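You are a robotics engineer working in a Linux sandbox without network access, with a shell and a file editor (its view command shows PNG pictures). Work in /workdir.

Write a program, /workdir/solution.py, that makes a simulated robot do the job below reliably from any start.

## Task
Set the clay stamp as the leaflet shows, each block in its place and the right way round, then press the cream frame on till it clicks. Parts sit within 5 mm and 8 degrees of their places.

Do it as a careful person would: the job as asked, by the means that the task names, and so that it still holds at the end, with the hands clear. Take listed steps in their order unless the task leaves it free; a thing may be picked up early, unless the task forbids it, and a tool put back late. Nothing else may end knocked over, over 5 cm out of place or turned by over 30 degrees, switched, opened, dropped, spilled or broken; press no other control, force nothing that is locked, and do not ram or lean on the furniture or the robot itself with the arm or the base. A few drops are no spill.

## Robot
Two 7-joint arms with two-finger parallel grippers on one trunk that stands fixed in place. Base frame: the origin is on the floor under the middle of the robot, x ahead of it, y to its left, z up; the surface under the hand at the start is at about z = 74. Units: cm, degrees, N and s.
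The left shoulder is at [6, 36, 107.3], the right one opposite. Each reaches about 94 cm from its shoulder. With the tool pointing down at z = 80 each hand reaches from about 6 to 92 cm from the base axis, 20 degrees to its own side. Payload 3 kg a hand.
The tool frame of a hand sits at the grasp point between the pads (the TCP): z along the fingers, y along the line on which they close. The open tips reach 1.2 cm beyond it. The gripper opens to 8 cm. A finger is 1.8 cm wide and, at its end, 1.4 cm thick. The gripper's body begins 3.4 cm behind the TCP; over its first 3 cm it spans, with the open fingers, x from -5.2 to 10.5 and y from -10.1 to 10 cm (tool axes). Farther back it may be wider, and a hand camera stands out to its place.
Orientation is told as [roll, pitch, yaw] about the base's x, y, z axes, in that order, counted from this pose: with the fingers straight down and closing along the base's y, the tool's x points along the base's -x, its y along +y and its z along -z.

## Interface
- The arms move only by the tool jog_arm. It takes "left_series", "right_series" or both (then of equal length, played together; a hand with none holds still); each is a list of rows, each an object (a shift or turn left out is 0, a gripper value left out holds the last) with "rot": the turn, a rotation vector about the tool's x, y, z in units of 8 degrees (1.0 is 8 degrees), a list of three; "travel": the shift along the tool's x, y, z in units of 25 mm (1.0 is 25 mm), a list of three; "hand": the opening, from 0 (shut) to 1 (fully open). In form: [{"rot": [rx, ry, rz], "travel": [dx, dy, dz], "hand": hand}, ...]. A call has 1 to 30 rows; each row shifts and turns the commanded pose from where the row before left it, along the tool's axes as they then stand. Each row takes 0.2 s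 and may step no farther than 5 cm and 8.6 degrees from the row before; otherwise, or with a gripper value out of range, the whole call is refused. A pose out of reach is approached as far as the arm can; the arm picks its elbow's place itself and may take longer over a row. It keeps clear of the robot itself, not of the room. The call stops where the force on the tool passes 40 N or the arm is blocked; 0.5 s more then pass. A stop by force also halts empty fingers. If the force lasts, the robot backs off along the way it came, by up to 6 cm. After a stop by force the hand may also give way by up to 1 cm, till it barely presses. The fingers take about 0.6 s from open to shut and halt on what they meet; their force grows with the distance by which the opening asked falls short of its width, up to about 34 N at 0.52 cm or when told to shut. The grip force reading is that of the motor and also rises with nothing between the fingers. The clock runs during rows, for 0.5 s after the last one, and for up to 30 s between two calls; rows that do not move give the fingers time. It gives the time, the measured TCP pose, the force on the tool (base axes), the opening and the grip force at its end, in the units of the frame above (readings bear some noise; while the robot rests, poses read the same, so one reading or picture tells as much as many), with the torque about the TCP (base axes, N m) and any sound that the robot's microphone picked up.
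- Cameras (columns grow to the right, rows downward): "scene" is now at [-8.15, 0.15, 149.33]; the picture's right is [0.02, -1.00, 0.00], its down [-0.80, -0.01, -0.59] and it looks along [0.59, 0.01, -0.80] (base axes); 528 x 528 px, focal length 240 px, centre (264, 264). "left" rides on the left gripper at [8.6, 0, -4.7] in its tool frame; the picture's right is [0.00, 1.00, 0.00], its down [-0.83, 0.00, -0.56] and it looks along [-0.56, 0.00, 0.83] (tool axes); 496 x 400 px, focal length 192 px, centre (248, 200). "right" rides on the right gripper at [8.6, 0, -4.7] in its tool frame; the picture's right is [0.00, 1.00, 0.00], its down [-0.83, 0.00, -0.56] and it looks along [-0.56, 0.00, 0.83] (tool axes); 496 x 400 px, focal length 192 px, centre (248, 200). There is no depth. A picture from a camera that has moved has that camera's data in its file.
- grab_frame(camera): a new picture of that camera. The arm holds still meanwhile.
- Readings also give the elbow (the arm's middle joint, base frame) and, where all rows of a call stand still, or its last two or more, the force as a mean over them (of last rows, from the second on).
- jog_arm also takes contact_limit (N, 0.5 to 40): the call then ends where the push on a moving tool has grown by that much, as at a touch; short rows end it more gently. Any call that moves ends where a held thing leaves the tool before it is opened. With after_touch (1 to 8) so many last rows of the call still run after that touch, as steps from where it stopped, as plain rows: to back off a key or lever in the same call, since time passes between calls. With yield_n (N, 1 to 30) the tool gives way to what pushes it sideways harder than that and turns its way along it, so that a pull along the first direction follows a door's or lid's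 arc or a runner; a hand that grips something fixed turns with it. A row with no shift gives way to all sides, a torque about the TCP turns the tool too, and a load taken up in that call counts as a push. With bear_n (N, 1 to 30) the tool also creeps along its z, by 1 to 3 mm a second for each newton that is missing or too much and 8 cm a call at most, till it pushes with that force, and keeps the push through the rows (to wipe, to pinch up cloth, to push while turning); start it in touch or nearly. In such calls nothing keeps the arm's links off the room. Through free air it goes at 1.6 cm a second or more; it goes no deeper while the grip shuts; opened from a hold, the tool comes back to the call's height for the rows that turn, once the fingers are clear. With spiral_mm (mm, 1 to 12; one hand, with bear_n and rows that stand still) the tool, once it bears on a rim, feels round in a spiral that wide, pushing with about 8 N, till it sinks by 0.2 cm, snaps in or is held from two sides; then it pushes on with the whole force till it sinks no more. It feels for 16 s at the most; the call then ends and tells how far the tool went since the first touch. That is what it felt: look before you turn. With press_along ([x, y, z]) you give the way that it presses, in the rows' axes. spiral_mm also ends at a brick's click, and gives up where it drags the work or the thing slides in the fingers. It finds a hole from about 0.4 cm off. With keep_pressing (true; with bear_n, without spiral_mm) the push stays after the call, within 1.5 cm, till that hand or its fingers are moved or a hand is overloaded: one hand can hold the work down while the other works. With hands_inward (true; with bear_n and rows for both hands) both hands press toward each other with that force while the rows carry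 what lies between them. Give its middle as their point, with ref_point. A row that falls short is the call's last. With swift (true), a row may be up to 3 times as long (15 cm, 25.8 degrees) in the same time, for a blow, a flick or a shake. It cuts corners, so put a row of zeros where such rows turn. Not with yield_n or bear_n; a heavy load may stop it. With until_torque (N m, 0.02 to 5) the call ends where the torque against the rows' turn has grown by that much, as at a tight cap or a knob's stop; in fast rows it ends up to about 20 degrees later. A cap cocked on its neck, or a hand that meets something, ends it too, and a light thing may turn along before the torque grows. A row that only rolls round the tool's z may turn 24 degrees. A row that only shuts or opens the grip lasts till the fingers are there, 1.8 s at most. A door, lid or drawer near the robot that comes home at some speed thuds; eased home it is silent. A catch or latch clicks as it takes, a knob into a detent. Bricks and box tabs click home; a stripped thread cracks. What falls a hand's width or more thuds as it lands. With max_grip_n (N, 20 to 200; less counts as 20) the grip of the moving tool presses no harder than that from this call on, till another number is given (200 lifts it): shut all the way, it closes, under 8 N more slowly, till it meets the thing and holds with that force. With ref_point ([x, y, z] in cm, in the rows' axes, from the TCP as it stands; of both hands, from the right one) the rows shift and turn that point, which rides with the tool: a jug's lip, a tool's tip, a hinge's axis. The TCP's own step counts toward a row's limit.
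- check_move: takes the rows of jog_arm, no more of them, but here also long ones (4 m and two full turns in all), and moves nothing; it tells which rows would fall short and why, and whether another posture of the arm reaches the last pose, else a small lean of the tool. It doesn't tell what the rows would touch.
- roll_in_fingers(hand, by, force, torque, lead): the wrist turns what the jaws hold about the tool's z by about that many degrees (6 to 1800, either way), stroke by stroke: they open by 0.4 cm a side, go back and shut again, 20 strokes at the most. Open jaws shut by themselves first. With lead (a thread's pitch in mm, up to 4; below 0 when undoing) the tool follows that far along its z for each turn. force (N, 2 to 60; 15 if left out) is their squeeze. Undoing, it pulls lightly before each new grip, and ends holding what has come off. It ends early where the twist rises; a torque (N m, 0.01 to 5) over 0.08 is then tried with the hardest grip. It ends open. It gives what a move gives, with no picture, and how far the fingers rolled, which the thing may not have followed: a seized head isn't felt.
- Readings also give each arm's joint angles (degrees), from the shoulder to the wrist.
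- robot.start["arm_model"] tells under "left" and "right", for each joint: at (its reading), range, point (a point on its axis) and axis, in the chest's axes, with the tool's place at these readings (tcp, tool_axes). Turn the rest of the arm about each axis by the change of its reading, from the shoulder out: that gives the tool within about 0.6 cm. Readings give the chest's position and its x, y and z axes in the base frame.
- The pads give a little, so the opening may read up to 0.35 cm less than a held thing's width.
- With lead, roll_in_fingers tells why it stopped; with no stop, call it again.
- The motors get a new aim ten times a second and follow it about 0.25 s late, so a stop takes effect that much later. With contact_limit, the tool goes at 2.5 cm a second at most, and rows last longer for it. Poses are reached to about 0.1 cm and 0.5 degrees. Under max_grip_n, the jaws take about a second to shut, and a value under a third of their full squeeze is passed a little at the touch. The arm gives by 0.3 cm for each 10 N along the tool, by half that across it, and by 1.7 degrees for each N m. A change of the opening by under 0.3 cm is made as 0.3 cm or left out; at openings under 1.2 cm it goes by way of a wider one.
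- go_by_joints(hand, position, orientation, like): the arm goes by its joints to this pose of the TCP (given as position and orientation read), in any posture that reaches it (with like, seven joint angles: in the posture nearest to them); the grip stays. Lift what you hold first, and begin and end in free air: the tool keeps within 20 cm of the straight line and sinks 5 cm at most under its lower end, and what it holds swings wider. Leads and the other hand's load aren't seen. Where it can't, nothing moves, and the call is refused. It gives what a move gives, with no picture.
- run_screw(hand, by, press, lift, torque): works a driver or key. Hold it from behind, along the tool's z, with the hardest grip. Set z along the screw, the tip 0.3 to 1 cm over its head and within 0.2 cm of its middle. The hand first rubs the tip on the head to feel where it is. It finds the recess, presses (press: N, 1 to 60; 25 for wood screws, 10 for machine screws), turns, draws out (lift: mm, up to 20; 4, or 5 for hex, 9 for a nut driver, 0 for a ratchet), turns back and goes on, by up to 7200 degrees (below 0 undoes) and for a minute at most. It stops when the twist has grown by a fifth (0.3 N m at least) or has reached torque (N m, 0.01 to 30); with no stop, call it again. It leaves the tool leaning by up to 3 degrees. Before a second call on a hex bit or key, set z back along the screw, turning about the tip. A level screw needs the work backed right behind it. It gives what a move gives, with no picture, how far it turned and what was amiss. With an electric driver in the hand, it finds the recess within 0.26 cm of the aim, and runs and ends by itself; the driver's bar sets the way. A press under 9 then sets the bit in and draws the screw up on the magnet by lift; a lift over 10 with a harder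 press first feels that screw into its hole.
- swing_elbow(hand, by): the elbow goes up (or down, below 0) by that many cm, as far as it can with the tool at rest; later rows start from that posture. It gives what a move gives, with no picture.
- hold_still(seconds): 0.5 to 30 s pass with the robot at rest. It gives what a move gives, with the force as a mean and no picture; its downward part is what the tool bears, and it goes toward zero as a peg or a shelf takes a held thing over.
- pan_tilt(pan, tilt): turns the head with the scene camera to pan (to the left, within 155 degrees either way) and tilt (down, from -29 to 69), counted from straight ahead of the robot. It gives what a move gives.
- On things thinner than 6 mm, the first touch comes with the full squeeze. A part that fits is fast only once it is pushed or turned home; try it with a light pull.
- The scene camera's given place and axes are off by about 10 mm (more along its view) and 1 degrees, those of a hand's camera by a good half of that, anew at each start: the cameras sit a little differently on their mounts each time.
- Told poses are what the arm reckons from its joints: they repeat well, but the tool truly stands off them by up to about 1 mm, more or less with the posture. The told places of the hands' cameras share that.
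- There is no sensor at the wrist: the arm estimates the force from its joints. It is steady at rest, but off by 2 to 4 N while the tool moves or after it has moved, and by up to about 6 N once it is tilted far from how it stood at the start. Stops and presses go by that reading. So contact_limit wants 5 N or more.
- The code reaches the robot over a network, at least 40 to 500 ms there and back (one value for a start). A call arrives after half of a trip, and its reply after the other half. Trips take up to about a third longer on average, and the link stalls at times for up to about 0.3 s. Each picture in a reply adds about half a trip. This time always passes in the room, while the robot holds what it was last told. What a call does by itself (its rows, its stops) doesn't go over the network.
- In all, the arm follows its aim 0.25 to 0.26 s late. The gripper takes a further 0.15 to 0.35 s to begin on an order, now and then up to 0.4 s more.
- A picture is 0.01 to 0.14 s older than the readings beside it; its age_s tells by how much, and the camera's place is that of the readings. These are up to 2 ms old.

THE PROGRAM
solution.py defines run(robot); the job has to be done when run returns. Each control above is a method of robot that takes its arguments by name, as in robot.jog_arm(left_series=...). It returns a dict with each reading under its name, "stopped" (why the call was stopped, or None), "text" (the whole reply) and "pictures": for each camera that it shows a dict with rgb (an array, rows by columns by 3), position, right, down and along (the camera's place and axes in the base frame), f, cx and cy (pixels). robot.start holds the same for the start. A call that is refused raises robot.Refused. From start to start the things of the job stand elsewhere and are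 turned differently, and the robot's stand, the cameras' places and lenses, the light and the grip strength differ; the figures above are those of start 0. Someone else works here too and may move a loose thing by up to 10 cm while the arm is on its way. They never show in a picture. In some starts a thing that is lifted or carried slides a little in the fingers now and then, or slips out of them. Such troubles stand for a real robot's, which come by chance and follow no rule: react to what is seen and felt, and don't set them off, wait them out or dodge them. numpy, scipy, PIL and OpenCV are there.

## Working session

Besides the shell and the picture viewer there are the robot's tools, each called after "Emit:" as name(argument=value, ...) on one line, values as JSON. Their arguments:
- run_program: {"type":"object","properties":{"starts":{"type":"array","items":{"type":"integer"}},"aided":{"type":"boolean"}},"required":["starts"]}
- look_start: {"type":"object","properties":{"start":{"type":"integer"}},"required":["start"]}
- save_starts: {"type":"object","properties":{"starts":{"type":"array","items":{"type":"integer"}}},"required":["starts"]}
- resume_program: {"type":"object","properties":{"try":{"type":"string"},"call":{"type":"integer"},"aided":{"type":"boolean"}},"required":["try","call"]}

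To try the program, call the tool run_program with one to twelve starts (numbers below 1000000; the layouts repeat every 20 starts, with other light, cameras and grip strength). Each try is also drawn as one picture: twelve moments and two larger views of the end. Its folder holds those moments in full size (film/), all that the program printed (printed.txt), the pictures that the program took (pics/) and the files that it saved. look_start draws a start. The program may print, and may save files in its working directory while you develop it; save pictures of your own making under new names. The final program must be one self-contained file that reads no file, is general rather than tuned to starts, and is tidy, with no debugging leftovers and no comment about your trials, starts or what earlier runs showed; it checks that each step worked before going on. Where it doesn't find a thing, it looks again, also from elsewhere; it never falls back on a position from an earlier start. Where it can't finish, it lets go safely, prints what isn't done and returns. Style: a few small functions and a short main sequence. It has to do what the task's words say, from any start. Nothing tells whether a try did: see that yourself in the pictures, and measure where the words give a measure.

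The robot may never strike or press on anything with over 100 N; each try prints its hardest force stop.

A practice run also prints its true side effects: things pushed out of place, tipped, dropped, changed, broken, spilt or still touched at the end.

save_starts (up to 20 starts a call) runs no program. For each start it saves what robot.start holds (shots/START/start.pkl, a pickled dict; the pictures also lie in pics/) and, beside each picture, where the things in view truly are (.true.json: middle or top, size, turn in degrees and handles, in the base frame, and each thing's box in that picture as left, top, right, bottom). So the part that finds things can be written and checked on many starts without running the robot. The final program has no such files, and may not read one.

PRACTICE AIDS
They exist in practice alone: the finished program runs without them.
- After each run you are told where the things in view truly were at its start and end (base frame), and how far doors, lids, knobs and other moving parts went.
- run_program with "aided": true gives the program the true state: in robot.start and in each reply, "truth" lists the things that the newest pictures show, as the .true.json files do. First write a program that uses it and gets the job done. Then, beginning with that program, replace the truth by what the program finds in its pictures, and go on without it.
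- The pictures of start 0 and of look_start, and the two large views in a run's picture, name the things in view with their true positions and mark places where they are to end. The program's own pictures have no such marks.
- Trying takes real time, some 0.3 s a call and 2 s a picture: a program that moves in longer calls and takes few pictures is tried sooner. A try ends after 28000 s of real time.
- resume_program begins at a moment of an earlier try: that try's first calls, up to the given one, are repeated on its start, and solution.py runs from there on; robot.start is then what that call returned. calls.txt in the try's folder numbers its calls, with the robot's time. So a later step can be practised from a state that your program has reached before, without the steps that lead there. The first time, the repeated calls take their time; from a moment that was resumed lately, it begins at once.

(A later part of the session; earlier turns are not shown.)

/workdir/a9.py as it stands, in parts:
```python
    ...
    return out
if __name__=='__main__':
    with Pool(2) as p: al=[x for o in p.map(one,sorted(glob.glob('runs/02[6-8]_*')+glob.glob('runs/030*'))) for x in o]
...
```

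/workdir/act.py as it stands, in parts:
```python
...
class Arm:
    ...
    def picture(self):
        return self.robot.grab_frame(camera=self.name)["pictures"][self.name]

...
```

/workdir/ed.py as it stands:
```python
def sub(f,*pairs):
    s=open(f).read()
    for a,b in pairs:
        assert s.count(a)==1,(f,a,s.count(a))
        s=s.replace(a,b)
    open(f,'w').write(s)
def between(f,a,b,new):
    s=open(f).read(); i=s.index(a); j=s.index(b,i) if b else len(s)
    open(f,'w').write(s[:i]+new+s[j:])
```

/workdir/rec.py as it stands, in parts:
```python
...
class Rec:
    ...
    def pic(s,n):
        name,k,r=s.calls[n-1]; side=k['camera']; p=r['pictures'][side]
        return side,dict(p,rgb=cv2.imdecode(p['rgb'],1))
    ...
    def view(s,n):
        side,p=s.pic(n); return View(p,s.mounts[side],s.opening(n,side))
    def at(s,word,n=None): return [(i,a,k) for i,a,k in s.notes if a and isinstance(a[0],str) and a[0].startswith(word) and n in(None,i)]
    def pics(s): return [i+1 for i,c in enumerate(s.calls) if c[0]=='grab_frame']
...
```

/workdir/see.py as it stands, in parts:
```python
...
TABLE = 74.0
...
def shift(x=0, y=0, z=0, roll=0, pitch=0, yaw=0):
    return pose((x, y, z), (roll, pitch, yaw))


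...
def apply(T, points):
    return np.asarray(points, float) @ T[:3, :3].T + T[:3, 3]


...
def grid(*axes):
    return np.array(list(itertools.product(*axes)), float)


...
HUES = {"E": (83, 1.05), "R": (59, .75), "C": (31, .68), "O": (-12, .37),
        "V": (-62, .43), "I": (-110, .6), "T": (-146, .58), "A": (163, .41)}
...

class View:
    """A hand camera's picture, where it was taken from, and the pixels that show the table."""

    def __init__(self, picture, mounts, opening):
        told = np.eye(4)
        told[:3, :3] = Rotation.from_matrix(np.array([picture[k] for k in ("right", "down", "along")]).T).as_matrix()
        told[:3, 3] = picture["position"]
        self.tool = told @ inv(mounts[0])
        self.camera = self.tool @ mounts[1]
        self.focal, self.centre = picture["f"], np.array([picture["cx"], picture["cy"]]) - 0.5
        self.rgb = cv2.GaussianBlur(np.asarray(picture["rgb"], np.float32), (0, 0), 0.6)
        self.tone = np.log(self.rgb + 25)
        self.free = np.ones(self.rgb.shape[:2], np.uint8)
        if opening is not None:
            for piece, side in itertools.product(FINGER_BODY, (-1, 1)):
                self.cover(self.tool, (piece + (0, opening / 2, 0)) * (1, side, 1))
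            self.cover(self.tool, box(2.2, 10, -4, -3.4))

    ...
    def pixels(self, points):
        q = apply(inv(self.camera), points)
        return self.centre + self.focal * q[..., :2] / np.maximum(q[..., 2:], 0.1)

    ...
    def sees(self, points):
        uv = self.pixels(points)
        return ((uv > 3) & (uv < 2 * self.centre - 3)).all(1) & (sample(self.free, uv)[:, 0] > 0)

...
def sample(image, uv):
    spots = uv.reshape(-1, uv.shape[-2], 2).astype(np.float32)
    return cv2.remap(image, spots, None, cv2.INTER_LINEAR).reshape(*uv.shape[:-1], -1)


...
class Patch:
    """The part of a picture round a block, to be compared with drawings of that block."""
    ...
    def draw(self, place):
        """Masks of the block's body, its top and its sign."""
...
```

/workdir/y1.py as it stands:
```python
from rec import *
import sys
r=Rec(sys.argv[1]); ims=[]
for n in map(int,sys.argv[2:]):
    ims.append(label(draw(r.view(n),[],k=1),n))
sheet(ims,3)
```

```bash
cd /workdir && cat > b2.py <<'E'
from rec import *
import glob,os,re
from multiprocessing import Pool
def one(d):
    if not os.path.exists(d+'/record.pkl'): return []
    r=Rec(os.path.basename(d)); out=[]
    for i,a,k in r.at('sight'):
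        if a[0]!='sight': continue
        m=re.match(r'([\d.]+)@\[(.*)\] up (\S+) (\S+)',a[2]); l=float(m[1]); xyz=list(map(float,m[2].split())); up=float(m[3]); yaw=float(m[4])
        if up<.9 or (l<.45 and '410' not in d) or l<.15: continue
        side,p=r.pic(i); v=r.view(i); place=shift(*xyz,yaw=yaw)
        pt=Patch(v,a[1],apply(place,(0,0,1.5))); body,top,sign=pt.draw(place)
        win=tuple(slice(a_,a_+n) for a_,n in zip(pt.corner[::-1],pt.size[::-1]))
        px=v.rgb[win][(body>.93)&(v.free[win]>0)]
        spots = grid(range(28, 90, 2), range(-45, 45, 2), [TABLE]); spots=spots[v.sees(spots)]
        tab=sample(v.rgb,v.pixels(spots))
        if len(px)>20: out.append(dict(run=os.path.basename(d),n=i,side=side,name=a[1],like=l,px=px,tab=tab,place=place))
    return out
if __name__=='__main__':
    with Pool(2) as p: al=[x for o in p.map(one,sorted(glob.glob('runs/02[0-9]_*')+glob.glob('runs/030*')+glob.glob('runs/034*'))) for x in o]
    pickle.dump(al,open('tmp/cols.pkl','wb')); print(len(al),len({x['run'] for x in al}))
E
time python b2.py
cat > b3.py <<'E'
from rec import *
al=pickle.load(open('tmp/cols.pkl','rb'))
K=np.array([.707 + .408j, -.707 + .408j, -.816j])
def cur(x,o=12):
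    t=np.median(x['tab'],0); return np.log((x['px']+o)/(t+o))@K
def report(f,title):
    print(title)
    for name in HUES:
        xs=[x for x in al if x['name']==name]
        c=np.array([(lambda z:np.median(z.real)+1j*np.median(z.imag))(f(x)) for x in xs])
        m=np.median(c.real)+1j*np.median(c.imag); h=np.angle(c/m,deg=True); d=abs(c)
        o=np.argsort(h)
        print(name,len(xs),'hue %.0f depth %.2f'%(np.angle(m,deg=True),abs(m)),'sd %.1f'%h.std(),'pct',np.percentile(h,[0,5,25,75,95,100]).round(),'depth',np.percentile(d,[0,5,50,95,100]).round(2),xs[o[0]]['run'],xs[o[-1]]['run'])
if __name__=='__main__':
    report(cur,'current')
    seen=set()
    for x in al:
        if (x['run'],x['side']) not in seen:
            seen.add((x['run'],x['side'])); print(x['run'],x['side'],np.median(x['tab'],0).round(),(x['tab'].max(1)>250).mean().round(2))
E
python b3.py
```

```text
888 69
current
E 110 hue 83 depth 1.07 sd 1.2 pct [-5. -2. -1.  1.  2.  3.] depth [0.66 0.94 1.07 1.19 1.88] 030_start65 021_start65
R 88 hue 64 depth 0.81 sd 1.3 pct [-5. -1. -0.  0.  1.  8.] depth [0.72 0.74 0.81 0.9  1.16] 034_start410 021_start65
C 94 hue 33 depth 0.70 sd 2.6 pct [-11.  -5.  -2.   1.   3.   6.] depth [0.53 0.63 0.7  0.83 0.93] 026_start116 034_start410
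O 83 hue -9 depth 0.38 sd 6.5 pct [-17. -13.  -4.   3.   8.  18.] depth [0.34 0.37 0.38 0.41 0.43] 034_start452 030_start70
V 80 hue -59 depth 0.44 sd 4.6 pct [-13.  -7.  -2.   3.   8.  11.] depth [0.37 0.38 0.44 0.47 0.58] 026_start116 027_start125
I 75 hue -111 depth 0.65 sd 0.9 pct [-3. -2. -1.  0.  1.  2.] depth [0.54 0.57 0.65 0.75 0.84] 026_start102 023_start76
T 73 hue -149 depth 0.60 sd 2.2 pct [-5. -3. -1.  2.  4.  5.] depth [0.46 0.53 0.6  0.71 0.84] 030_start79 028_start154
A 101 hue 158 depth 0.41 sd 6.3 pct [-17. -11.  -5.   3.  10.  18.] depth [0.31 0.38 0.41 0.48 0.51] 034_start410 034_start452
020_start63 left [173. 154. 119.] 0.01
020_start63 right [180. 152. 116.] 0.0
020_start65 left [141. 116.  89.] 0.05
020_start65 right [128. 106.  78.] 0.0
020_start70 left [170. 143. 112.] 0.0
020_start70 right [151. 127.  96.] 0.01
020_start78 left [138. 120.  93.] 0.0
020_start78 right [161. 143. 115.] 0.0
021_start63 left [172. 153. 118.] 0.01
021_start63 right [172. 146. 110.] 0.0
021_start65 left [137. 113.  88.] 0.04
021_start65 right [119.  99.  73.] 0.0
021_start70 left [182. 155. 120.] 0.02
021_start70 right [150. 126.  96.] 0.0
021_start78 left [153. 133. 103.] 0.0
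021_start78 right [162. 144. 115.] 0.0
022_start61 left [168. 145. 122.] 0.0
022_start61 right [172. 147. 117.] 0.0
022_start62 left [174. 150. 115.] 0.0
022_start62 right [144. 123.  95.] 0.0
022_start67 left [127. 111.  87.] 0.0
022_start67 right [154. 140. 109.] 0.0
022_start68 left [149. 131. 104.] 0.0
022_start68 right [166. 144. 110.] 0.0
022_start72 left [138. 116.  92.] 0.0
022_start72 right [150. 131.  98.] 0.0
022_start76 left [151. 134. 109.] 0.0
022_start76 right [158. 138. 109.] 0.0
023_start61 left [170. 149. 123.] 0.0
023_start61 right [170. 145. 116.] 0.0
023_start64 right [185. 164. 127.] 0.01
023_start64 left [157. 138. 107.] 0.0
023_start67 left [130. 112.  87.] 0.0
023_start67 right [154. 140. 109.] 0.0
023_start69 left [170. 158. 137.] 0.01
023_start69 right [155. 134. 108.] 0.0
023_start72 left [139. 118.  92.] 0.0
023_start72 right [160. 139. 104.] 0.0
023_start76 left [154. 137. 110.] 0.0
023_start76 right [159. 138. 109.] 0.0
026_start101 left [161. 134. 104.] 0.0
026_start101 right [164. 142. 109.] 0.0
026_start102 left [156. 144. 116.] 0.0
026_start102 right [141. 122. 100.] 0.0
026_start104 right [171. 151. 120.] 0.0
026_start104 left [165. 151. 123.] 0.0
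026_start107 left [141. 130. 109.] 0.0
026_start107 right [135. 126. 105.] 0.0
026_start110 left [187. 166. 141.] 0.02
026_start110 right [168. 145. 119.] 0.0
026_start111 left [140. 120.  94.] 0.0
026_start111 right [133. 117.  92.] 0.0
026_start112 left [165. 140. 107.] 0.01
026_start112 right [220. 191. 148.] 0.27
026_start115 left [138. 132. 112.] 0.0
026_start115 right [170. 147. 116.] 0.0
026_start116 left [152. 133. 103.] 0.0
026_start116 right [160. 139. 113.] 0.0
026_start117 left [139. 131. 111.] 0.0
026_start117 right [158. 142. 115.] 0.0
027_start120 right [194. 168. 133.] 0.0
027_start120 left [148. 119.  88.] 0.0
027_start123 left [184. 156. 122.] 0.01
027_start123 right [183. 150. 110.] 0.02
027_start125 left [155. 137. 114.] 0.0
027_start125 right [143. 125. 100.] 0.0
027_start126 left [197. 173. 143.] 0.03
027_start126 right [188. 160. 130.] 0.0
027_start128 left [136. 118.  89.] 0.0
027_start128 right [140. 117.  85.] 0.0
027_start129 left [136. 117.  94.] 0.0
027_start129 right [156. 132. 106.] 0.0
027_start133 left [152. 139. 116.] 0.0
027_start133 right [164. 144. 120.] 0.0
027_start134 left [161. 140. 113.] 0.0
027_start134 right [173. 143. 110.] 0.0
027_start138 left [196. 171. 140.] 0.04
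027_start138 right [184. 166. 141.] 0.0
027_start139 right [184. 168. 136.] 0.02
027_start139 left [179. 160. 131.] 0.01
028_start141 left [150. 128. 101.] 0.0
028_start141 right [139. 125.  97.] 0.0
028_start142 left [210. 186. 147.] 0.03
028_start142 right [148. 128.  99.] 0.0
028_start144 right [172. 143. 105.] 0.01
028_start144 left [159. 138. 106.] 0.0
028_start146 left [138. 122.  98.] 0.0
028_start146 right [135. 122.  97.] 0.0
028_start147 left [124. 110.  94.] 0.0
028_start147 right [160. 139. 111.] 0.0
028_start150 right [141. 131. 108.] 0.0
028_start150 left [169. 153. 125.] 0.0
028_start151 left [183. 160. 125.] 0.0
028_start151 right [156. 135. 102.] 0.0
028_start152 left [123. 108.  83.] 0.0
028_start152 right [179. 159. 121.] 0.0
028_start154 left [137. 137. 117.] 0.0
028_start154 right [148. 132. 103.] 0.0
028_start156 left [187. 168. 132.] 0.03
028_start156 right [191. 170. 132.] 0.0
028_start157 left [146. 128. 101.] 0.0
028_start157 right [134. 121.  97.] 0.0
028_start158 left [156. 141. 107.] 0.0
028_start158 right [146. 127.  96.] 0.0
029_start150 right [135. 126. 105.] 0.0
030_start61 left [158. 135. 112.] 0.0
030_start61 right [180. 156. 127.] 0.0
030_start65 left [135. 111.  86.] 0.03
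030_start65 right [130. 108.  80.] 0.0
030_start67 left [120. 104.  81.] 0.0
030_start67 right [135. 119.  95.] 0.0
030_start70 left [169. 142. 111.] 0.0
030_start70 right [164. 140. 114.] 0.02
030_start72 left [141. 119.  94.] 0.0
030_start72 right [138. 120.  90.] 0.0
030_start79 right [180. 151. 115.] 0.01
030_start79 left [130. 112.  88.] 0.0
034_start410 right [191. 169. 135.] 0.02
034_start410 left [254. 135.  73.] 0.65
034_start431 left [144. 124.  95.] 0.0
034_start431 right [141. 129. 100.] 0.0
034_start452 left [129. 112.  97.] 0.0
034_start452 right [152. 126.  95.] 0.0
034_start473 left [133. 119.  96.] 0.0
034_start473 right [160. 138. 114.] 0.0
034_start494 left [156. 134. 105.] 0.0
034_start494 right [158. 136. 104.] 0.0
034_start515 left [143. 123.  97.] 0.0
034_start515 right [126. 106.  81.] 0.0
034_start536 left [144. 122.  91.] 0.0
034_start536 right [169. 148. 111.] 0.0
034_start557 left [156. 136. 107.] 0.0
034_start557 right [186. 161. 124.] 0.04
034_start578 left [160. 139. 107.] 0.0
034_start578 right [148. 129. 106.] 0.01
034_start599 right [133. 123.  96.] 0.0
034_start599 left [136. 119.  90.] 0.0
real	0m10.776s
user	0m18.471s
sys	0m1.334s
```

```bash
cd /workdir && cat > b4.py <<'E'
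from rec import *
import sys
r=Rec(sys.argv[1])
for n in r.pics()[:60]:
    side,p=r.pic(n); print(n,side,np.median(p['rgb'].reshape(-1,3),0),p['rgb'].reshape(-1,3).mean(0).round())
E
python b4.py 034_start410; ls runs/034_start410 runs/034_start410/pics | head -30
```

```text
3 left [254. 135.  72.] [195. 110.  59.]
5 left [254. 136.  74.] [193. 107.  58.]
7 left [255. 159.  87.] [243. 149.  82.]
9 left [255. 139.  74.] [236. 132.  71.]
12 right [161. 139. 109.] [129. 114.  92.]
14 right [159. 140. 117.] [137. 121.  98.]
16 right [179. 155. 121.] [175. 155. 124.]
18 right [176. 153. 120.] [167. 147. 118.]
20 right [152. 134. 105.] [151. 134. 108.]
22 right [158. 138. 109.] [143. 127. 103.]
27 right [137. 117.  89.] [141. 121.  93.]
33 right [125. 108.  87.] [125. 110.  87.]
42 right [130. 111.  85.] [133. 115.  90.]
48 right [139. 120.  97.] [140. 123.  97.]
58 left [243. 115.  60.] [222. 113.  60.]
64 left [236. 110.  58.] [212. 108.  57.]
72 right [153. 133. 104.] [159. 138. 109.]
78 right [176. 156. 126.] [167. 146. 117.]
88 left [254. 127.  68.] [235. 125.  67.]
90 left [254. 124.  65.] [221. 115.  61.]
92 left [242.5 113.   59. ] [212. 105.  55.]
103 left [254. 132.  71.] [234. 127.  67.]
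105 left [255. 141.  75.] [237. 132.  70.]
107 left [255. 144.  77.] [238. 135.  71.]
118 left [254. 129.  70.] [237. 129.  69.]
120 left [251. 119.  63.] [219. 112.  59.]
122 left [255. 137.  74.] [229. 129.  69.]
123 left [254. 124.  66.] [222. 117.  62.]
125 left [254. 141.  76.] [191. 112.  61.]
127 left [254. 140.  76.] [194. 110.  59.]
129 left [255. 137.  74.] [239. 129.  70.]
131 left [255. 147.  79.] [238. 139.  75.]
134 right [172. 152. 122.] [143. 127. 103.]
136 right [163. 144. 118.] [138. 122.  99.]
138 right [193. 167. 131.] [188. 166. 133.]
140 right [175. 152. 120.] [165. 146. 117.]
142 right [161. 141. 112.] [147. 129. 104.]
145 left [254. 130.  70.] [234. 127.  68.]
147 left [254. 130.  70.] [236. 127.  69.]
149 left [255. 133.  72.] [237. 131.  70.]
160 left [236. 111.  58.] [214. 103.  54.]
162 left [255. 140.  76.] [229. 132.  71.]
163 left [254. 130.  70.] [225. 122.  65.]
165 left [254. 133.  70.] [187. 106.  57.]
167 left [254. 143.  78.] [195. 112.  61.]
169 left [255. 144.  78.] [240. 135.  74.]
171 left [255. 146.  78.] [238. 138.  75.]
174 right [154. 134. 109.] [130. 115.  93.]
177 right [159. 140. 113.] [134. 118.  95.]
179 right [179. 155. 121.] [176. 155. 124.]
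181 right [190. 166. 131.] [180. 159. 127.]
183 right [146. 127. 100.] [134. 117.  95.]
188 left [254. 123.  66.] [228. 118.  62.]
190 left [254. 132.  71.] [226. 124.  66.]
192 left [251. 119.  63.] [218. 111.  59.]
203 left [254. 128.  68.] [228. 119.  62.]
208 left [255. 134.  71.] [236. 127.  67.]
210 left [255. 132.  70.] [235. 125.  66.]
221 left [253. 120.  63.] [229. 118.  61.]
223 left [254. 125.  66.] [231. 118.  61.]
runs/034_start410:
calls.txt
film
film.png
log.txt
pics
printed.txt
record.pkl
solution.py

runs/034_start410/pics:
000_left.json
000_left.png
000_right.json
000_right.png
000_scene.json
000_scene.png
003_left.json
003_left.png
006_left.json
006_left.png
008_left.json
008_left.png
010_left.json
010_left.png
014_right.json
014_right.png
017_right.json
017_right.png
019_right.json
```

Emit:
save_starts(starts=[1000,1001,1002,1003,1004,1005,1006,1007,1008,1009,1010,1011,1012,1013,1014,1015,1016,1017,1018,1019])

```text
shots/1000: start.pkl, pics/000_scene.true.json, pics/000_right.true.json, pics/000_left.true.json
shots/1001: start.pkl, pics/000_scene.true.json, pics/000_right.true.json, pics/000_left.true.json
shots/1002: start.pkl, pics/000_scene.true.json, pics/000_right.true.json, pics/000_left.true.json
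shots/1003: start.pkl, pics/000_scene.true.json, pics/000_right.true.json, pics/000_left.true.json
shots/1004: start.pkl, pics/000_scene.true.json, pics/000_right.true.json, pics/000_left.true.json
shots/1005: start.pkl, pics/000_scene.true.json, pics/000_right.true.json, pics/000_left.true.json
shots/1006: start.pkl, pics/000_scene.true.json, pics/000_right.true.json, pics/000_left.true.json
shots/1007: start.pkl, pics/000_scene.true.json, pics/000_right.true.json, pics/000_left.true.json
shots/1008: start.pkl, pics/000_scene.true.json, pics/000_right.true.json, pics/000_left.true.json
shots/1009: start.pkl, pics/000_scene.true.json, pics/000_right.true.json, pics/000_left.true.json
shots/1010: start.pkl, pics/000_scene.true.json, pics/000_right.true.json, pics/000_left.true.json
shots/1011: start.pkl, pics/000_scene.true.json, pics/000_right.true.json, pics/000_left.true.json
shots/1012: start.pkl, pics/000_scene.true.json, pics/000_right.true.json, pics/000_left.true.json
shots/1013: start.pkl, pics/000_scene.true.json, pics/000_right.true.json, pics/000_left.true.json
shots/1014: start.pkl, pics/000_scene.true.json, pics/000_right.true.json, pics/000_left.true.json
shots/1015: start.pkl, pics/000_scene.true.json, pics/000_right.true.json, pics/000_left.true.json
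shots/1016: start.pkl, pics/000_scene.true.json, pics/000_right.true.json, pics/000_left.true.json
shots/1017: start.pkl, pics/000_scene.true.json, pics/000_right.true.json, pics/000_left.true.json
shots/1018: start.pkl, pics/000_scene.true.json, pics/000_right.true.json, pics/000_left.true.json
shots/1019: start.pkl, pics/000_scene.true.json, pics/000_right.true.json, pics/000_left.true.json
```

Emit:
save_starts(starts=[1020,1021,1022,1023,1024,1025,1026,1027,1028,1029,1030,1031,1032,1033,1034,1035,1036,1037,1038,1039])

```text
shots/1020: start.pkl, pics/000_scene.true.json, pics/000_right.true.json, pics/000_left.true.json
shots/1021: start.pkl, pics/000_scene.true.json, pics/000_right.true.json, pics/000_left.true.json
shots/1022: start.pkl, pics/000_scene.true.json, pics/000_right.true.json, pics/000_left.true.json
shots/1023: start.pkl, pics/000_scene.true.json, pics/000_right.true.json, pics/000_left.true.json
shots/1024: start.pkl, pics/000_scene.true.json, pics/000_right.true.json, pics/000_left.true.json
shots/1025: start.pkl, pics/000_scene.true.json, pics/000_right.true.json, pics/000_left.true.json
shots/1026: start.pkl, pics/000_scene.true.json, pics/000_right.true.json, pics/000_left.true.json
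shots/1027: start.pkl, pics/000_scene.true.json, pics/000_right.true.json, pics/000_left.true.json
shots/1028: start.pkl, pics/000_scene.true.json, pics/000_right.true.json, pics/000_left.true.json
shots/1029: start.pkl, pics/000_scene.true.json, pics/000_right.true.json, pics/000_left.true.json
shots/1030: start.pkl, pics/000_scene.true.json, pics/000_right.true.json, pics/000_left.true.json
shots/1031: start.pkl, pics/000_scene.true.json, pics/000_right.true.json, pics/000_left.true.json
shots/1032: start.pkl, pics/000_scene.true.json, pics/000_right.true.json, pics/000_left.true.json
shots/1033: start.pkl, pics/000_scene.true.json, pics/000_right.true.json, pics/000_left.true.json
shots/1034: start.pkl, pics/000_scene.true.json, pics/000_right.true.json, pics/000_left.true.json
shots/1035: start.pkl, pics/000_scene.true.json, pics/000_right.true.json, pics/000_left.true.json
shots/1036: start.pkl, pics/000_scene.true.json, pics/000_right.true.json, pics/000_left.true.json
shots/1037: start.pkl, pics/000_scene.true.json, pics/000_right.true.json, pics/000_left.true.json
shots/1038: start.pkl, pics/000_scene.true.json, pics/000_right.true.json, pics/000_left.true.json
shots/1039: start.pkl, pics/000_scene.true.json, pics/000_right.true.json, pics/000_left.true.json
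```

Emit:
save_starts(starts=[1040,1041,1042,1043,1044,1045,1046,1047,1048,1049,1050,1051,1052,1053,1054,1055,1056,1057,1058,1059])

```text
shots/1040: start.pkl, pics/000_scene.true.json, pics/000_right.true.json, pics/000_left.true.json
shots/1041: start.pkl, pics/000_scene.true.json, pics/000_right.true.json, pics/000_left.true.json
shots/1042: start.pkl, pics/000_scene.true.json, pics/000_right.true.json, pics/000_left.true.json
shots/1043: start.pkl, pics/000_scene.true.json, pics/000_right.true.json, pics/000_left.true.json
shots/1044: start.pkl, pics/000_scene.true.json, pics/000_right.true.json, pics/000_left.true.json
shots/1045: start.pkl, pics/000_scene.true.json, pics/000_right.true.json, pics/000_left.true.json
shots/1046: start.pkl, pics/000_scene.true.json, pics/000_right.true.json, pics/000_left.true.json
shots/1047: start.pkl, pics/000_scene.true.json, pics/000_right.true.json, pics/000_left.true.json
shots/1048: start.pkl, pics/000_scene.true.json, pics/000_right.true.json, pics/000_left.true.json
shots/1049: start.pkl, pics/000_scene.true.json, pics/000_right.true.json, pics/000_left.true.json
shots/1050: start.pkl, pics/000_scene.true.json, pics/000_right.true.json, pics/000_left.true.json
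shots/1051: start.pkl, pics/000_scene.true.json, pics/000_right.true.json, pics/000_left.true.json
shots/1052: start.pkl, pics/000_scene.true.json, pics/000_right.true.json, pics/000_left.true.json
shots/1053: start.pkl, pics/000_scene.true.json, pics/000_right.true.json, pics/000_left.true.json
shots/1054: start.pkl, pics/000_scene.true.json, pics/000_right.true.json, pics/000_left.true.json
shots/1055: start.pkl, pics/000_scene.true.json, pics/000_right.true.json, pics/000_left.true.json
shots/1056: start.pkl, pics/000_scene.true.json, pics/000_right.true.json, pics/000_left.true.json
shots/1057: start.pkl, pics/000_scene.true.json, pics/000_right.true.json, pics/000_left.true.json
shots/1058: start.pkl, pics/000_scene.true.json, pics/000_right.true.json, pics/000_left.true.json
shots/1059: start.pkl, pics/000_scene.true.json, pics/000_right.true.json, pics/000_left.true.json
```

Emit:
save_starts(starts=[1060,1061,1062,1063,1064,1065,1066,1067,1068,1069,1070,1071,1072,1073,1074,1075,1076,1077,1078,1079])

```text
shots/1060: start.pkl, pics/000_scene.true.json, pics/000_right.true.json, pics/000_left.true.json
shots/1061: start.pkl, pics/000_scene.true.json, pics/000_right.true.json, pics/000_left.true.json
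shots/1062: start.pkl, pics/000_scene.true.json, pics/000_right.true.json, pics/000_left.true.json
shots/1063: start.pkl, pics/000_scene.true.json, pics/000_right.true.json, pics/000_left.true.json
shots/1064: start.pkl, pics/000_scene.true.json, pics/000_right.true.json, pics/000_left.true.json
shots/1065: start.pkl, pics/000_scene.true.json, pics/000_right.true.json, pics/000_left.true.json
shots/1066: start.pkl, pics/000_scene.true.json, pics/000_right.true.json, pics/000_left.true.json
shots/1067: start.pkl, pics/000_scene.true.json, pics/000_right.true.json, pics/000_left.true.json
shots/1068: start.pkl, pics/000_scene.true.json, pics/000_right.true.json, pics/000_left.true.json
shots/1069: start.pkl, pics/000_scene.true.json, pics/000_right.true.json, pics/000_left.true.json
shots/1070: start.pkl, pics/000_scene.true.json, pics/000_right.true.json, pics/000_left.true.json
shots/1071: start.pkl, pics/000_scene.true.json, pics/000_right.true.json, pics/000_left.true.json
shots/1072: start.pkl, pics/000_scene.true.json, pics/000_right.true.json, pics/000_left.true.json
shots/1073: start.pkl, pics/000_scene.true.json, pics/000_right.true.json, pics/000_left.true.json
shots/1074: start.pkl, pics/000_scene.true.json, pics/000_right.true.json, pics/000_left.true.json
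shots/1075: start.pkl, pics/000_scene.true.json, pics/000_right.true.json, pics/000_left.true.json
shots/1076: start.pkl, pics/000_scene.true.json, pics/000_right.true.json, pics/000_left.true.json
shots/1077: start.pkl, pics/000_scene.true.json, pics/000_right.true.json, pics/000_left.true.json
shots/1078: start.pkl, pics/000_scene.true.json, pics/000_right.true.json, pics/000_left.true.json
shots/1079: start.pkl, pics/000_scene.true.json, pics/000_right.true.json, pics/000_left.true.json
```

Emit:
save_starts(starts=[1080,1081,1082,1083,1084,1085,1086,1087,1088,1089,1090,1091,1092,1093,1094,1095,1096,1097,1098,1099])

```text
shots/1080: start.pkl, pics/000_scene.true.json, pics/000_right.true.json, pics/000_left.true.json
shots/1081: start.pkl, pics/000_scene.true.json, pics/000_right.true.json, pics/000_left.true.json
shots/1082: start.pkl, pics/000_scene.true.json, pics/000_right.true.json, pics/000_left.true.json
shots/1083: start.pkl, pics/000_scene.true.json, pics/000_right.true.json, pics/000_left.true.json
shots/1084: start.pkl, pics/000_scene.true.json, pics/000_right.true.json, pics/000_left.true.json
shots/1085: start.pkl, pics/000_scene.true.json, pics/000_right.true.json, pics/000_left.true.json
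shots/1086: start.pkl, pics/000_scene.true.json, pics/000_right.true.json, pics/000_left.true.json
shots/1087: start.pkl, pics/000_scene.true.json, pics/000_right.true.json, pics/000_left.true.json
shots/1088: start.pkl, pics/000_scene.true.json, pics/000_right.true.json, pics/000_left.true.json
shots/1089: start.pkl, pics/000_scene.true.json, pics/000_right.true.json, pics/000_left.true.json
shots/1090: start.pkl, pics/000_scene.true.json, pics/000_right.true.json, pics/000_left.true.json
shots/1091: start.pkl, pics/000_scene.true.json, pics/000_right.true.json, pics/000_left.true.json
shots/1092: start.pkl, pics/000_scene.true.json, pics/000_right.true.json, pics/000_left.true.json
shots/1093: start.pkl, pics/000_scene.true.json, pics/000_right.true.json, pics/000_left.true.json
shots/1094: start.pkl, pics/000_scene.true.json, pics/000_right.true.json, pics/000_left.true.json
shots/1095: start.pkl, pics/000_scene.true.json, pics/000_right.true.json, pics/000_left.true.json
shots/1096: start.pkl, pics/000_scene.true.json, pics/000_right.true.json, pics/000_left.true.json
shots/1097: start.pkl, pics/000_scene.true.json, pics/000_right.true.json, pics/000_left.true.json
shots/1098: start.pkl, pics/000_scene.true.json, pics/000_right.true.json, pics/000_left.true.json
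shots/1099: start.pkl, pics/000_scene.true.json, pics/000_right.true.json, pics/000_left.true.json
```

Emit:
save_starts(starts=[1100,1101,1102,1103,1104,1105,1106,1107,1108,1109,1110,1111,1112,1113,1114,1115,1116,1117,1118,1119])

```text
shots/1100: start.pkl, pics/000_scene.true.json, pics/000_right.true.json, pics/000_left.true.json
shots/1101: start.pkl, pics/000_scene.true.json, pics/000_right.true.json, pics/000_left.true.json
shots/1102: start.pkl, pics/000_scene.true.json, pics/000_right.true.json, pics/000_left.true.json
shots/1103: start.pkl, pics/000_scene.true.json, pics/000_right.true.json, pics/000_left.true.json
shots/1104: start.pkl, pics/000_scene.true.json, pics/000_right.true.json, pics/000_left.true.json
shots/1105: start.pkl, pics/000_scene.true.json, pics/000_right.true.json, pics/000_left.true.json
shots/1106: start.pkl, pics/000_scene.true.json, pics/000_right.true.json, pics/000_left.true.json
shots/1107: start.pkl, pics/000_scene.true.json, pics/000_right.true.json, pics/000_left.true.json
shots/1108: start.pkl, pics/000_scene.true.json, pics/000_right.true.json, pics/000_left.true.json
shots/1109: start.pkl, pics/000_scene.true.json, pics/000_right.true.json, pics/000_left.true.json
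shots/1110: start.pkl, pics/000_scene.true.json, pics/000_right.true.json, pics/000_left.true.json
shots/1111: start.pkl, pics/000_scene.true.json, pics/000_right.true.json, pics/000_left.true.json
shots/1112: start.pkl, pics/000_scene.true.json, pics/000_right.true.json, pics/000_left.true.json
shots/1113: start.pkl, pics/000_scene.true.json, pics/000_right.true.json, pics/000_left.true.json
shots/1114: start.pkl, pics/000_scene.true.json, pics/000_right.true.json, pics/000_left.true.json
shots/1115: start.pkl, pics/000_scene.true.json, pics/000_right.true.json, pics/000_left.true.json
shots/1116: start.pkl, pics/000_scene.true.json, pics/000_right.true.json, pics/000_left.true.json
shots/1117: start.pkl, pics/000_scene.true.json, pics/000_right.true.json, pics/000_left.true.json
shots/1118: start.pkl, pics/000_scene.true.json, pics/000_right.true.json, pics/000_left.true.json
shots/1119: start.pkl, pics/000_scene.true.json, pics/000_right.true.json, pics/000_left.true.json
```

```bash
cd /workdir && cat > b5.py <<'E'
import glob,cv2,numpy as np,os
np.set_printoptions(suppress=True,linewidth=200,precision=2)
rows=[]
fs=sorted(glob.glob('shots/*/pics/000_*.png'))
seen={f.split('/')[1] for f in fs}
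for d in sorted(glob.glob('runs/*')):
    s=d.split('start')[-1]
    if s not in seen and os.path.exists(d+'/pics/000_left.png'): seen.add(s); fs+=glob.glob(d+'/pics/000_*.png')
for f in fs:
    im=cv2.imread(f)[...,::-1].astype(np.float32); h,w=im.shape[:2]
    part=im[:h//2] if 'scene' not in f else im[h//4:h//2,w//4:3*w//4]
    m=np.median(part.reshape(-1,3),0)
    g=im.mean(2); n=np.median(abs(g-cv2.GaussianBlur(g,(0,0),1.5)))*1.48
    e1=np.percentile(abs(cv2.Sobel(cv2.GaussianBlur(g,(0,0),.5),-1,1,0)),99.7); e2=np.percentile(abs(cv2.Sobel(cv2.GaussianBlur(g,(0,0),2.5),-1,1,0)),99.7)
    rows.append((f,m[1],np.log(m[0]/m[1]),np.log(m[2]/m[1]),n,e1/e2,(part.max(2)>250).mean()))
v=np.array([r[1:] for r in rows]); print(len(v))
for j,t in enumerate('G R/G B/G noise sharp sat'.split()):
    o=np.argsort(v[:,j]); print(t,np.percentile(v[:,j],[0,1,5,50,95,99,100]))
    for i in [*o[:5],*o[-5:]]: print('    ',rows[i][0],v[i])
E
python b5.py
```

```text
690
G [ 96.   105.   113.   137.   165.   181.11 189.  ]
     shots/1020/pics/000_right.png [96.    0.15 -0.3   1.15  3.37  0.  ]
     shots/1045/pics/000_right.png [99.    0.18 -0.23  2.15  2.4   0.  ]
     shots/16/pics/000_left.png [101.     0.1   -0.23   1.44   2.44   0.  ]
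     shots/1056/pics/000_right.png [101.     0.15  -0.26   2.03   3.93   0.  ]
     shots/1099/pics/000_right.png [102.     0.17  -0.22   1.01   2.49   0.  ]
     runs/034_start410/pics/000_scene.png [183.     0.16  -0.28   2.79   2.68   0.14]
     shots/1035/pics/000_scene.png [183.     0.12  -0.21   1.12   2.69   0.12]
     runs/028_start142/pics/000_left.png [184.     0.12  -0.23   1.88   2.85   0.  ]
     shots/1031/pics/000_right.png [188.     0.09  -0.21   1.86   3.37   0.03]
     runs/028_start142/pics/000_scene.png [189.     0.13  -0.22   1.58   2.68   0.16]
R/G [0.   0.05 0.08 0.14 0.19 0.22 0.67]
     runs/028_start154/pics/000_left.png [144.     0.    -0.16   1.23   3.52   0.  ]
     shots/1025/pics/000_right.png [140.     0.02  -0.21   1.18   2.45   0.  ]
     shots/1051/pics/000_left.png [154.     0.04  -0.2    1.47   3.29   0.  ]
     runs/026_start115/pics/000_left.png [146.     0.04  -0.16   0.89   2.64   0.  ]
     shots/1095/pics/000_left.png [171.     0.05  -0.11   2.71   2.82   0.  ]
     runs/022_start76/pics/000_scene.png [148.     0.23  -0.3    1.1    2.71   0.07]
     shots/1059/pics/000_scene.png [107.     0.23  -0.3    1.08   2.46   0.  ]
     shots/1018/pics/000_scene.png [126.     0.23  -0.26   2.21   3.23   0.  ]
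     shots/1041/pics/000_scene.png [141.     0.23  -0.33   2.2    2.69   0.04]
     runs/034_start410/pics/000_left.png [130.     0.67  -0.65   0.87   2.54   0.65]
B/G [-0.65 -0.32 -0.3  -0.25 -0.18 -0.15 -0.11]
     runs/034_start410/pics/000_left.png [130.     0.67  -0.65   0.87   2.54   0.65]
     shots/1041/pics/000_scene.png [141.     0.23  -0.33   2.2    2.69   0.04]
     shots/1001/pics/000_left.png [118.     0.19  -0.33   2.62   3.09   0.  ]
     runs/027_start128/pics/000_right.png [118.     0.19  -0.33   0.9    3.52   0.  ]
     runs/013_start47/pics/000_scene.png [147.     0.15  -0.33   2.81   2.58   0.02]
     runs/027_start133/pics/000_scene.png [165.     0.06  -0.14   1.94   2.71   0.01]
     shots/1067/pics/000_right.png [165.     0.07  -0.14   2.18   2.6    0.  ]
     runs/015_start99/pics/000_left.png [154.     0.07  -0.13   2.36   3.31   0.  ]
     shots/1100/pics/000_scene.png [147.     0.08  -0.13   1.02   2.83   0.  ]
     shots/1095/pics/000_left.png [171.     0.05  -0.11   2.71   2.82   0.  ]
noise [0.77 0.82 0.9  1.48 2.62 2.78 2.92]
     shots/2/pics/000_left.png [108.     0.11  -0.2    0.77   2.58   0.  ]
     runs/026_start110/pics/000_right.png [130.     0.15  -0.2    0.79   2.38   0.  ]
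     shots/1043/pics/000_right.png [139.     0.1   -0.22   0.81   2.87   0.  ]
     shots/1097/pics/000_left.png [120.     0.15  -0.28   0.81   2.58   0.  ]
     runs/026_start117/pics/000_right.png [118.     0.1   -0.22   0.81   2.6    0.  ]
     runs/013_start47/pics/000_scene.png [147.     0.15  -0.33   2.81   2.58   0.02]
     runs/028_start141/pics/000_scene.png [132.     0.11  -0.26   2.83   2.81   0.  ]
     shots/1087/pics/000_scene.png [164.     0.16  -0.22   2.85   3.05   0.05]
     shots/1063/pics/000_scene.png [137.5    0.16  -0.27   2.9    3.19   0.02]
     shots/1115/pics/000_scene.png [164.     0.14  -0.26   2.92   2.97   0.04]
sharp [2.   2.13 2.28 2.8  3.59 3.98 5.04]
     shots/1030/pics/000_right.png [125.     0.16  -0.25   1.43   2.     0.  ]
     shots/1113/pics/000_left.png [142.     0.14  -0.24   0.86   2.07   0.  ]
     shots/1111/pics/000_right.png [118.     0.13  -0.23   2.31   2.09   0.  ]
     runs/015_start96/pics/000_left.png [151.     0.21  -0.27   0.83   2.1    0.  ]
     shots/1000/pics/000_left.png [132.     0.14  -0.29   1.7    2.1    0.  ]
     shots/1039/pics/000_left.png [141.     0.14  -0.28   1.44   4.03   0.  ]
     shots/1094/pics/000_left.png [142.     0.13  -0.19   1.35   4.05   0.  ]
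     runs/031_start326/pics/000_right.png [118.     0.2   -0.32   1.08   4.06   0.  ]
     shots/1097/pics/000_right.png [139.     0.15  -0.3    1.06   4.48   0.03]
     runs/026_start104/pics/000_right.png [128.     0.14  -0.25   2.39   5.04   0.  ]
sat [0.   0.   0.   0.   0.04 0.09 0.65]
     runs/013_start41/pics/000_right.png [137.     0.12  -0.29   1.06   2.69   0.  ]
     runs/026_start110/pics/000_right.png [130.     0.15  -0.2    0.79   2.38   0.  ]
     runs/026_start110/pics/000_left.png [153.     0.12  -0.17   2.63   2.42   0.  ]
     shots/1080/pics/000_left.png [141.     0.13  -0.26   1.97   2.28   0.  ]
     shots/1079/pics/000_left.png [129.     0.16  -0.24   1.48   3.24   0.  ]
     shots/18/pics/000_scene.png [172.     0.13  -0.23   1.29   2.99   0.1 ]
     shots/1035/pics/000_scene.png [183.     0.12  -0.21   1.12   2.69   0.12]
     runs/034_start410/pics/000_scene.png [183.     0.16  -0.28   2.79   2.68   0.14]
     runs/028_start142/pics/000_scene.png [189.     0.13  -0.22   1.58   2.68   0.16]
     runs/034_start410/pics/000_left.png [130.     0.67  -0.65   0.87   2.54   0.65]
```

```bash
cd /workdir && cat > b6.py <<'E'
from rec import *
import sys
def tint(rgb):
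    px=rgb.reshape(-1,3)[::7]+1.; px=px[px.max(1)<250]
    px=px[px.sum(1)>np.median(px.sum(1))]
    return np.median(px/px[:,1:2],axis=0)
for run in ['034_start410','026_start112','028_start142']:
    r=Rec(run)
    for s in ('left','right'):
        t=np.array([np.log(tint(p['rgb'].astype(np.float32))) for n in r.pics() for side,p in [r.pic(n)] if side==s])
        print(run,s,len(t),np.percentile(t[:,0],[0,10,50,90,100]),np.percentile(t[:,2],[0,10,50,90,100]))
        if run.endswith('410') and s=='left': print(t[:8])
E
python b6.py
```

```text
034_start410 left 239 [0.72 0.75 0.76 0.77 0.78] [-0.68 -0.67 -0.64 -0.63 -0.59]
[[ 0.75  0.   -0.64]
 [ 0.77  0.   -0.64]
 [ 0.72  0.   -0.6 ]
 [ 0.75  0.   -0.63]
 [ 0.76  0.   -0.64]
 [ 0.77  0.   -0.64]
 [ 0.75  0.   -0.64]
 [ 0.76  0.   -0.65]]
034_start410 right 84 [0.11 0.12 0.12 0.13 0.14] [-0.24 -0.22 -0.22 -0.21 -0.21]
026_start112 left 18 [0.15 0.15 0.15 0.16 0.16] [-0.26 -0.26 -0.25 -0.25 -0.25]
026_start112 right 28 [0.13 0.13 0.14 0.14 0.15] [-0.28 -0.27 -0.25 -0.24 -0.24]
028_start142 left 21 [0.12 0.12 0.12 0.12 0.13] [-0.25 -0.24 -0.23 -0.23 -0.23]
028_start142 right 25 [0.12 0.12 0.12 0.12 0.13] [-0.24 -0.23 -0.22 -0.22 -0.22]
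```

```bash
cd /workdir && cp see.py tmp/see_034.py && python - <<'E'
from ed import *
sub('see.py',('''class View:
    """A hand camera's picture''','''def balanced(rgb):
    """A picture with its colour cast taken out, going by the table, and burnt-out channels made up from the others."""
    rgb = cv2.GaussianBlur(np.asarray(rgb, np.float32), (0, 0), 0.6)
    dots = rgb[::3, ::3][rgb[::3, ::3].max(2) < 247] + 1
    dots = dots[dots[:, 1] >= np.median(dots[:, 1])]
    grey = rgb / np.median(dots / dots[:, 1:2], axis=0)
    return np.where(rgb < 247, grey, grey.max(2, keepdims=True)) * np.float32([1.15, 1, 0.79])


class View:
    """A hand camera's picture'''),
('''self.rgb = cv2.GaussianBlur(np.asarray(picture["rgb"], np.float32), (0, 0), 0.6)''','''self.rgb = balanced(picture["rgb"])'''))
E
python b2.py; python b3.py | head -9; python y1.py 034_start410 88 103 118 3 5 64
```

```text
888 69
current
E 110 hue 83 depth 1.07 sd 1.2 pct [-5. -1. -1.  1.  2.  3.] depth [0.66 0.94 1.07 1.19 1.91] 030_start65 021_start65
R 88 hue 64 depth 0.81 sd 1.3 pct [-2. -1. -0.  1.  2.  8.] depth [0.71 0.74 0.81 0.92 1.17] 022_start67 021_start65
C 94 hue 33 depth 0.70 sd 2.6 pct [-12.  -5.  -2.   1.   3.   6.] depth [0.52 0.63 0.7  0.84 0.93] 026_start116 034_start410
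O 83 hue -10 depth 0.38 sd 6.4 pct [-17. -12.  -4.   3.   8.  18.] depth [0.35 0.37 0.38 0.41 0.43] 034_start452 030_start70
V 80 hue -59 depth 0.44 sd 4.5 pct [-13.  -7.  -2.   4.   8.  11.] depth [0.37 0.38 0.44 0.47 0.58] 026_start116 027_start125
I 75 hue -111 depth 0.65 sd 1.0 pct [-3. -2. -1.  0.  1.  3.] depth [0.53 0.58 0.65 0.75 0.84] 026_start102 023_start76
T 73 hue -149 depth 0.61 sd 2.1 pct [-6. -3. -1.  2.  4.  5.] depth [0.45 0.53 0.6  0.71 0.84] 030_start79 028_start154
A 101 hue 159 depth 0.41 sd 11.4 pct [-36. -30.  -5.   3.   9.  18.] depth [0.34 0.39 0.41 0.5  0.52] 034_start410 034_start452
```

View /workdir/tmp/a.png

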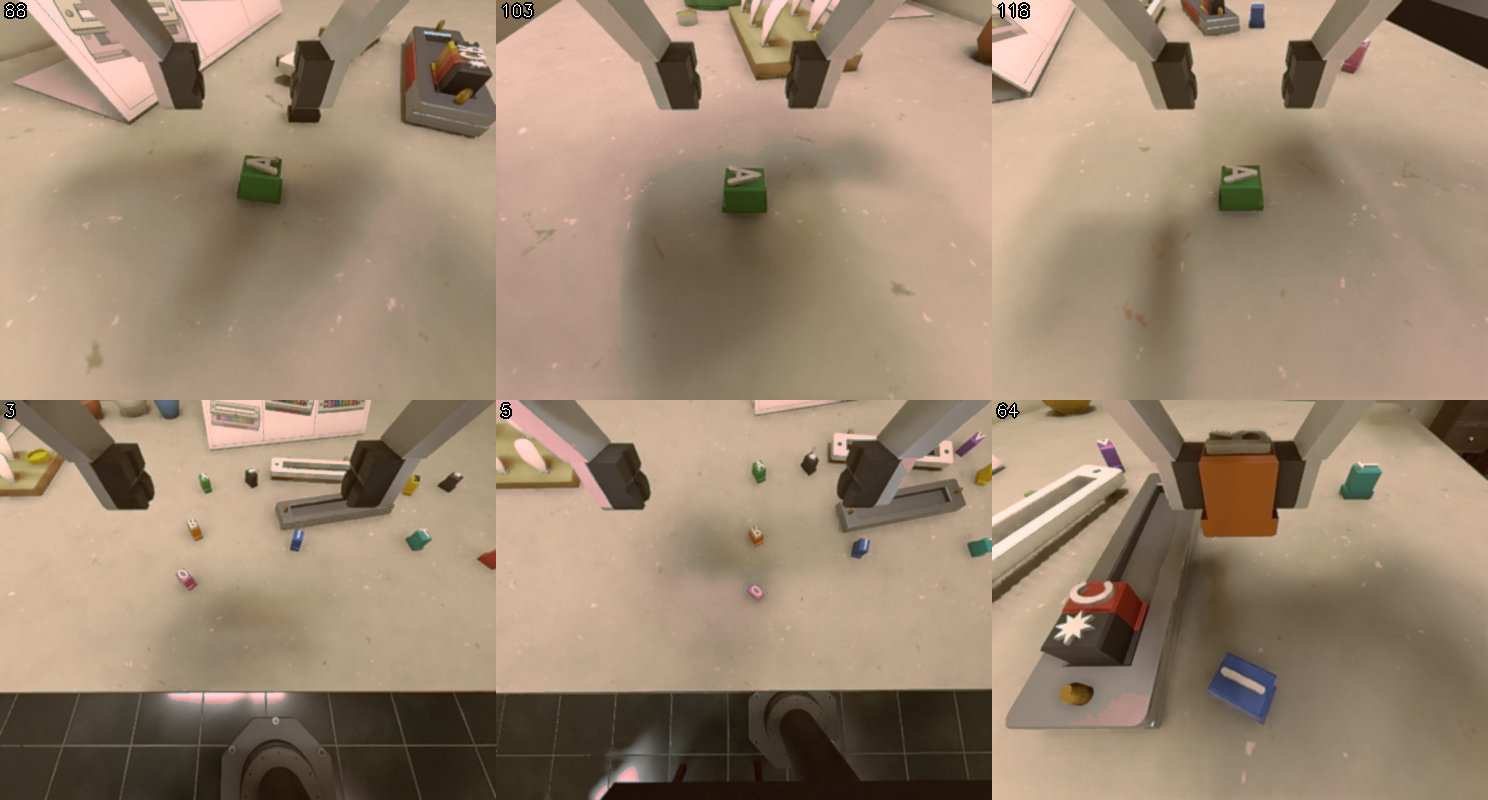

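```bash
cd /workdir && python - <<'E'
from ed import *
between('see.py','def balanced','class View:','''def balanced(rgb):
    """A picture with its colour cast taken out, going by the table, and with burnt-out channels made up."""
    rgb = cv2.GaussianBlur(np.asarray(rgb, np.float32), (0, 0), 0.6)
    dots = rgb[::3, ::3][rgb[::3, ::3].max(2) < 247] + 12
    dots = dots[dots[:, 1] >= np.median(dots[:, 1])]
    grey = (rgb + 12) / np.median(dots / dots[:, 1:2], axis=0)
    grey = np.where(rgb < 247, grey, np.maximum(grey, grey[..., 1:2]))
    return np.maximum(grey * np.float32([1.13, 1, 0.81]) - 12, 0)


''')
E
grep -n -A12 "def balanced" see.py; python b2.py; python b3.py | head -9; python y1.py 034_start410 88 103 118 3 5 64
```

```text
129:def balanced(rgb):
130-    """A picture with its colour cast taken out, going by the table, and with burnt-out channels made up."""
131-    rgb = cv2.GaussianBlur(np.asarray(rgb, np.float32), (0, 0), 0.6)
132-    dots = rgb[::3, ::3][rgb[::3, ::3].max(2) < 247] + 12
133-    dots = dots[dots[:, 1] >= np.median(dots[:, 1])]
134-    grey = (rgb + 12) / np.median(dots / dots[:, 1:2], axis=0)
135-    grey = np.where(rgb < 247, grey, np.maximum(grey, grey[..., 1:2]))
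136-    return np.maximum(grey * np.float32([1.13, 1, 0.81]) - 12, 0)
137-
138-
139-class View:
140-    """A hand camera's picture, where it was taken from, and the pixels that show the table."""
141-
888 69
current
E 110 hue 83 depth 1.07 sd 1.2 pct [-5. -2. -1.  1.  2.  3.] depth [0.66 0.94 1.07 1.19 1.88] 030_start65 021_start65
R 88 hue 64 depth 0.81 sd 1.2 pct [-3. -1. -0.  0.  2.  8.] depth [0.72 0.74 0.81 0.9  1.16] 022_start67 021_start65
C 94 hue 33 depth 0.70 sd 2.6 pct [-11.  -5.  -2.   1.   3.   6.] depth [0.53 0.63 0.7  0.83 0.93] 026_start116 034_start410
O 83 hue -9 depth 0.38 sd 6.5 pct [-17. -13.  -4.   3.   8.  18.] depth [0.34 0.37 0.38 0.41 0.43] 034_start452 030_start70
V 80 hue -59 depth 0.44 sd 4.6 pct [-13.  -7.  -2.   3.   8.  11.] depth [0.37 0.38 0.44 0.47 0.58] 026_start116 027_start125
I 75 hue -111 depth 0.65 sd 0.9 pct [-3. -2. -1.  0.  1.  2.] depth [0.54 0.57 0.65 0.75 0.84] 026_start102 023_start76
T 73 hue -149 depth 0.60 sd 2.2 pct [-5. -3. -1.  2.  4.  5.] depth [0.46 0.53 0.6  0.71 0.84] 030_start79 028_start154
A 101 hue 158 depth 0.40 sd 5.5 pct [-13.  -8.  -4.   3.   9.  18.] depth [0.34 0.38 0.41 0.48 0.51] 034_start410 034_start452
```

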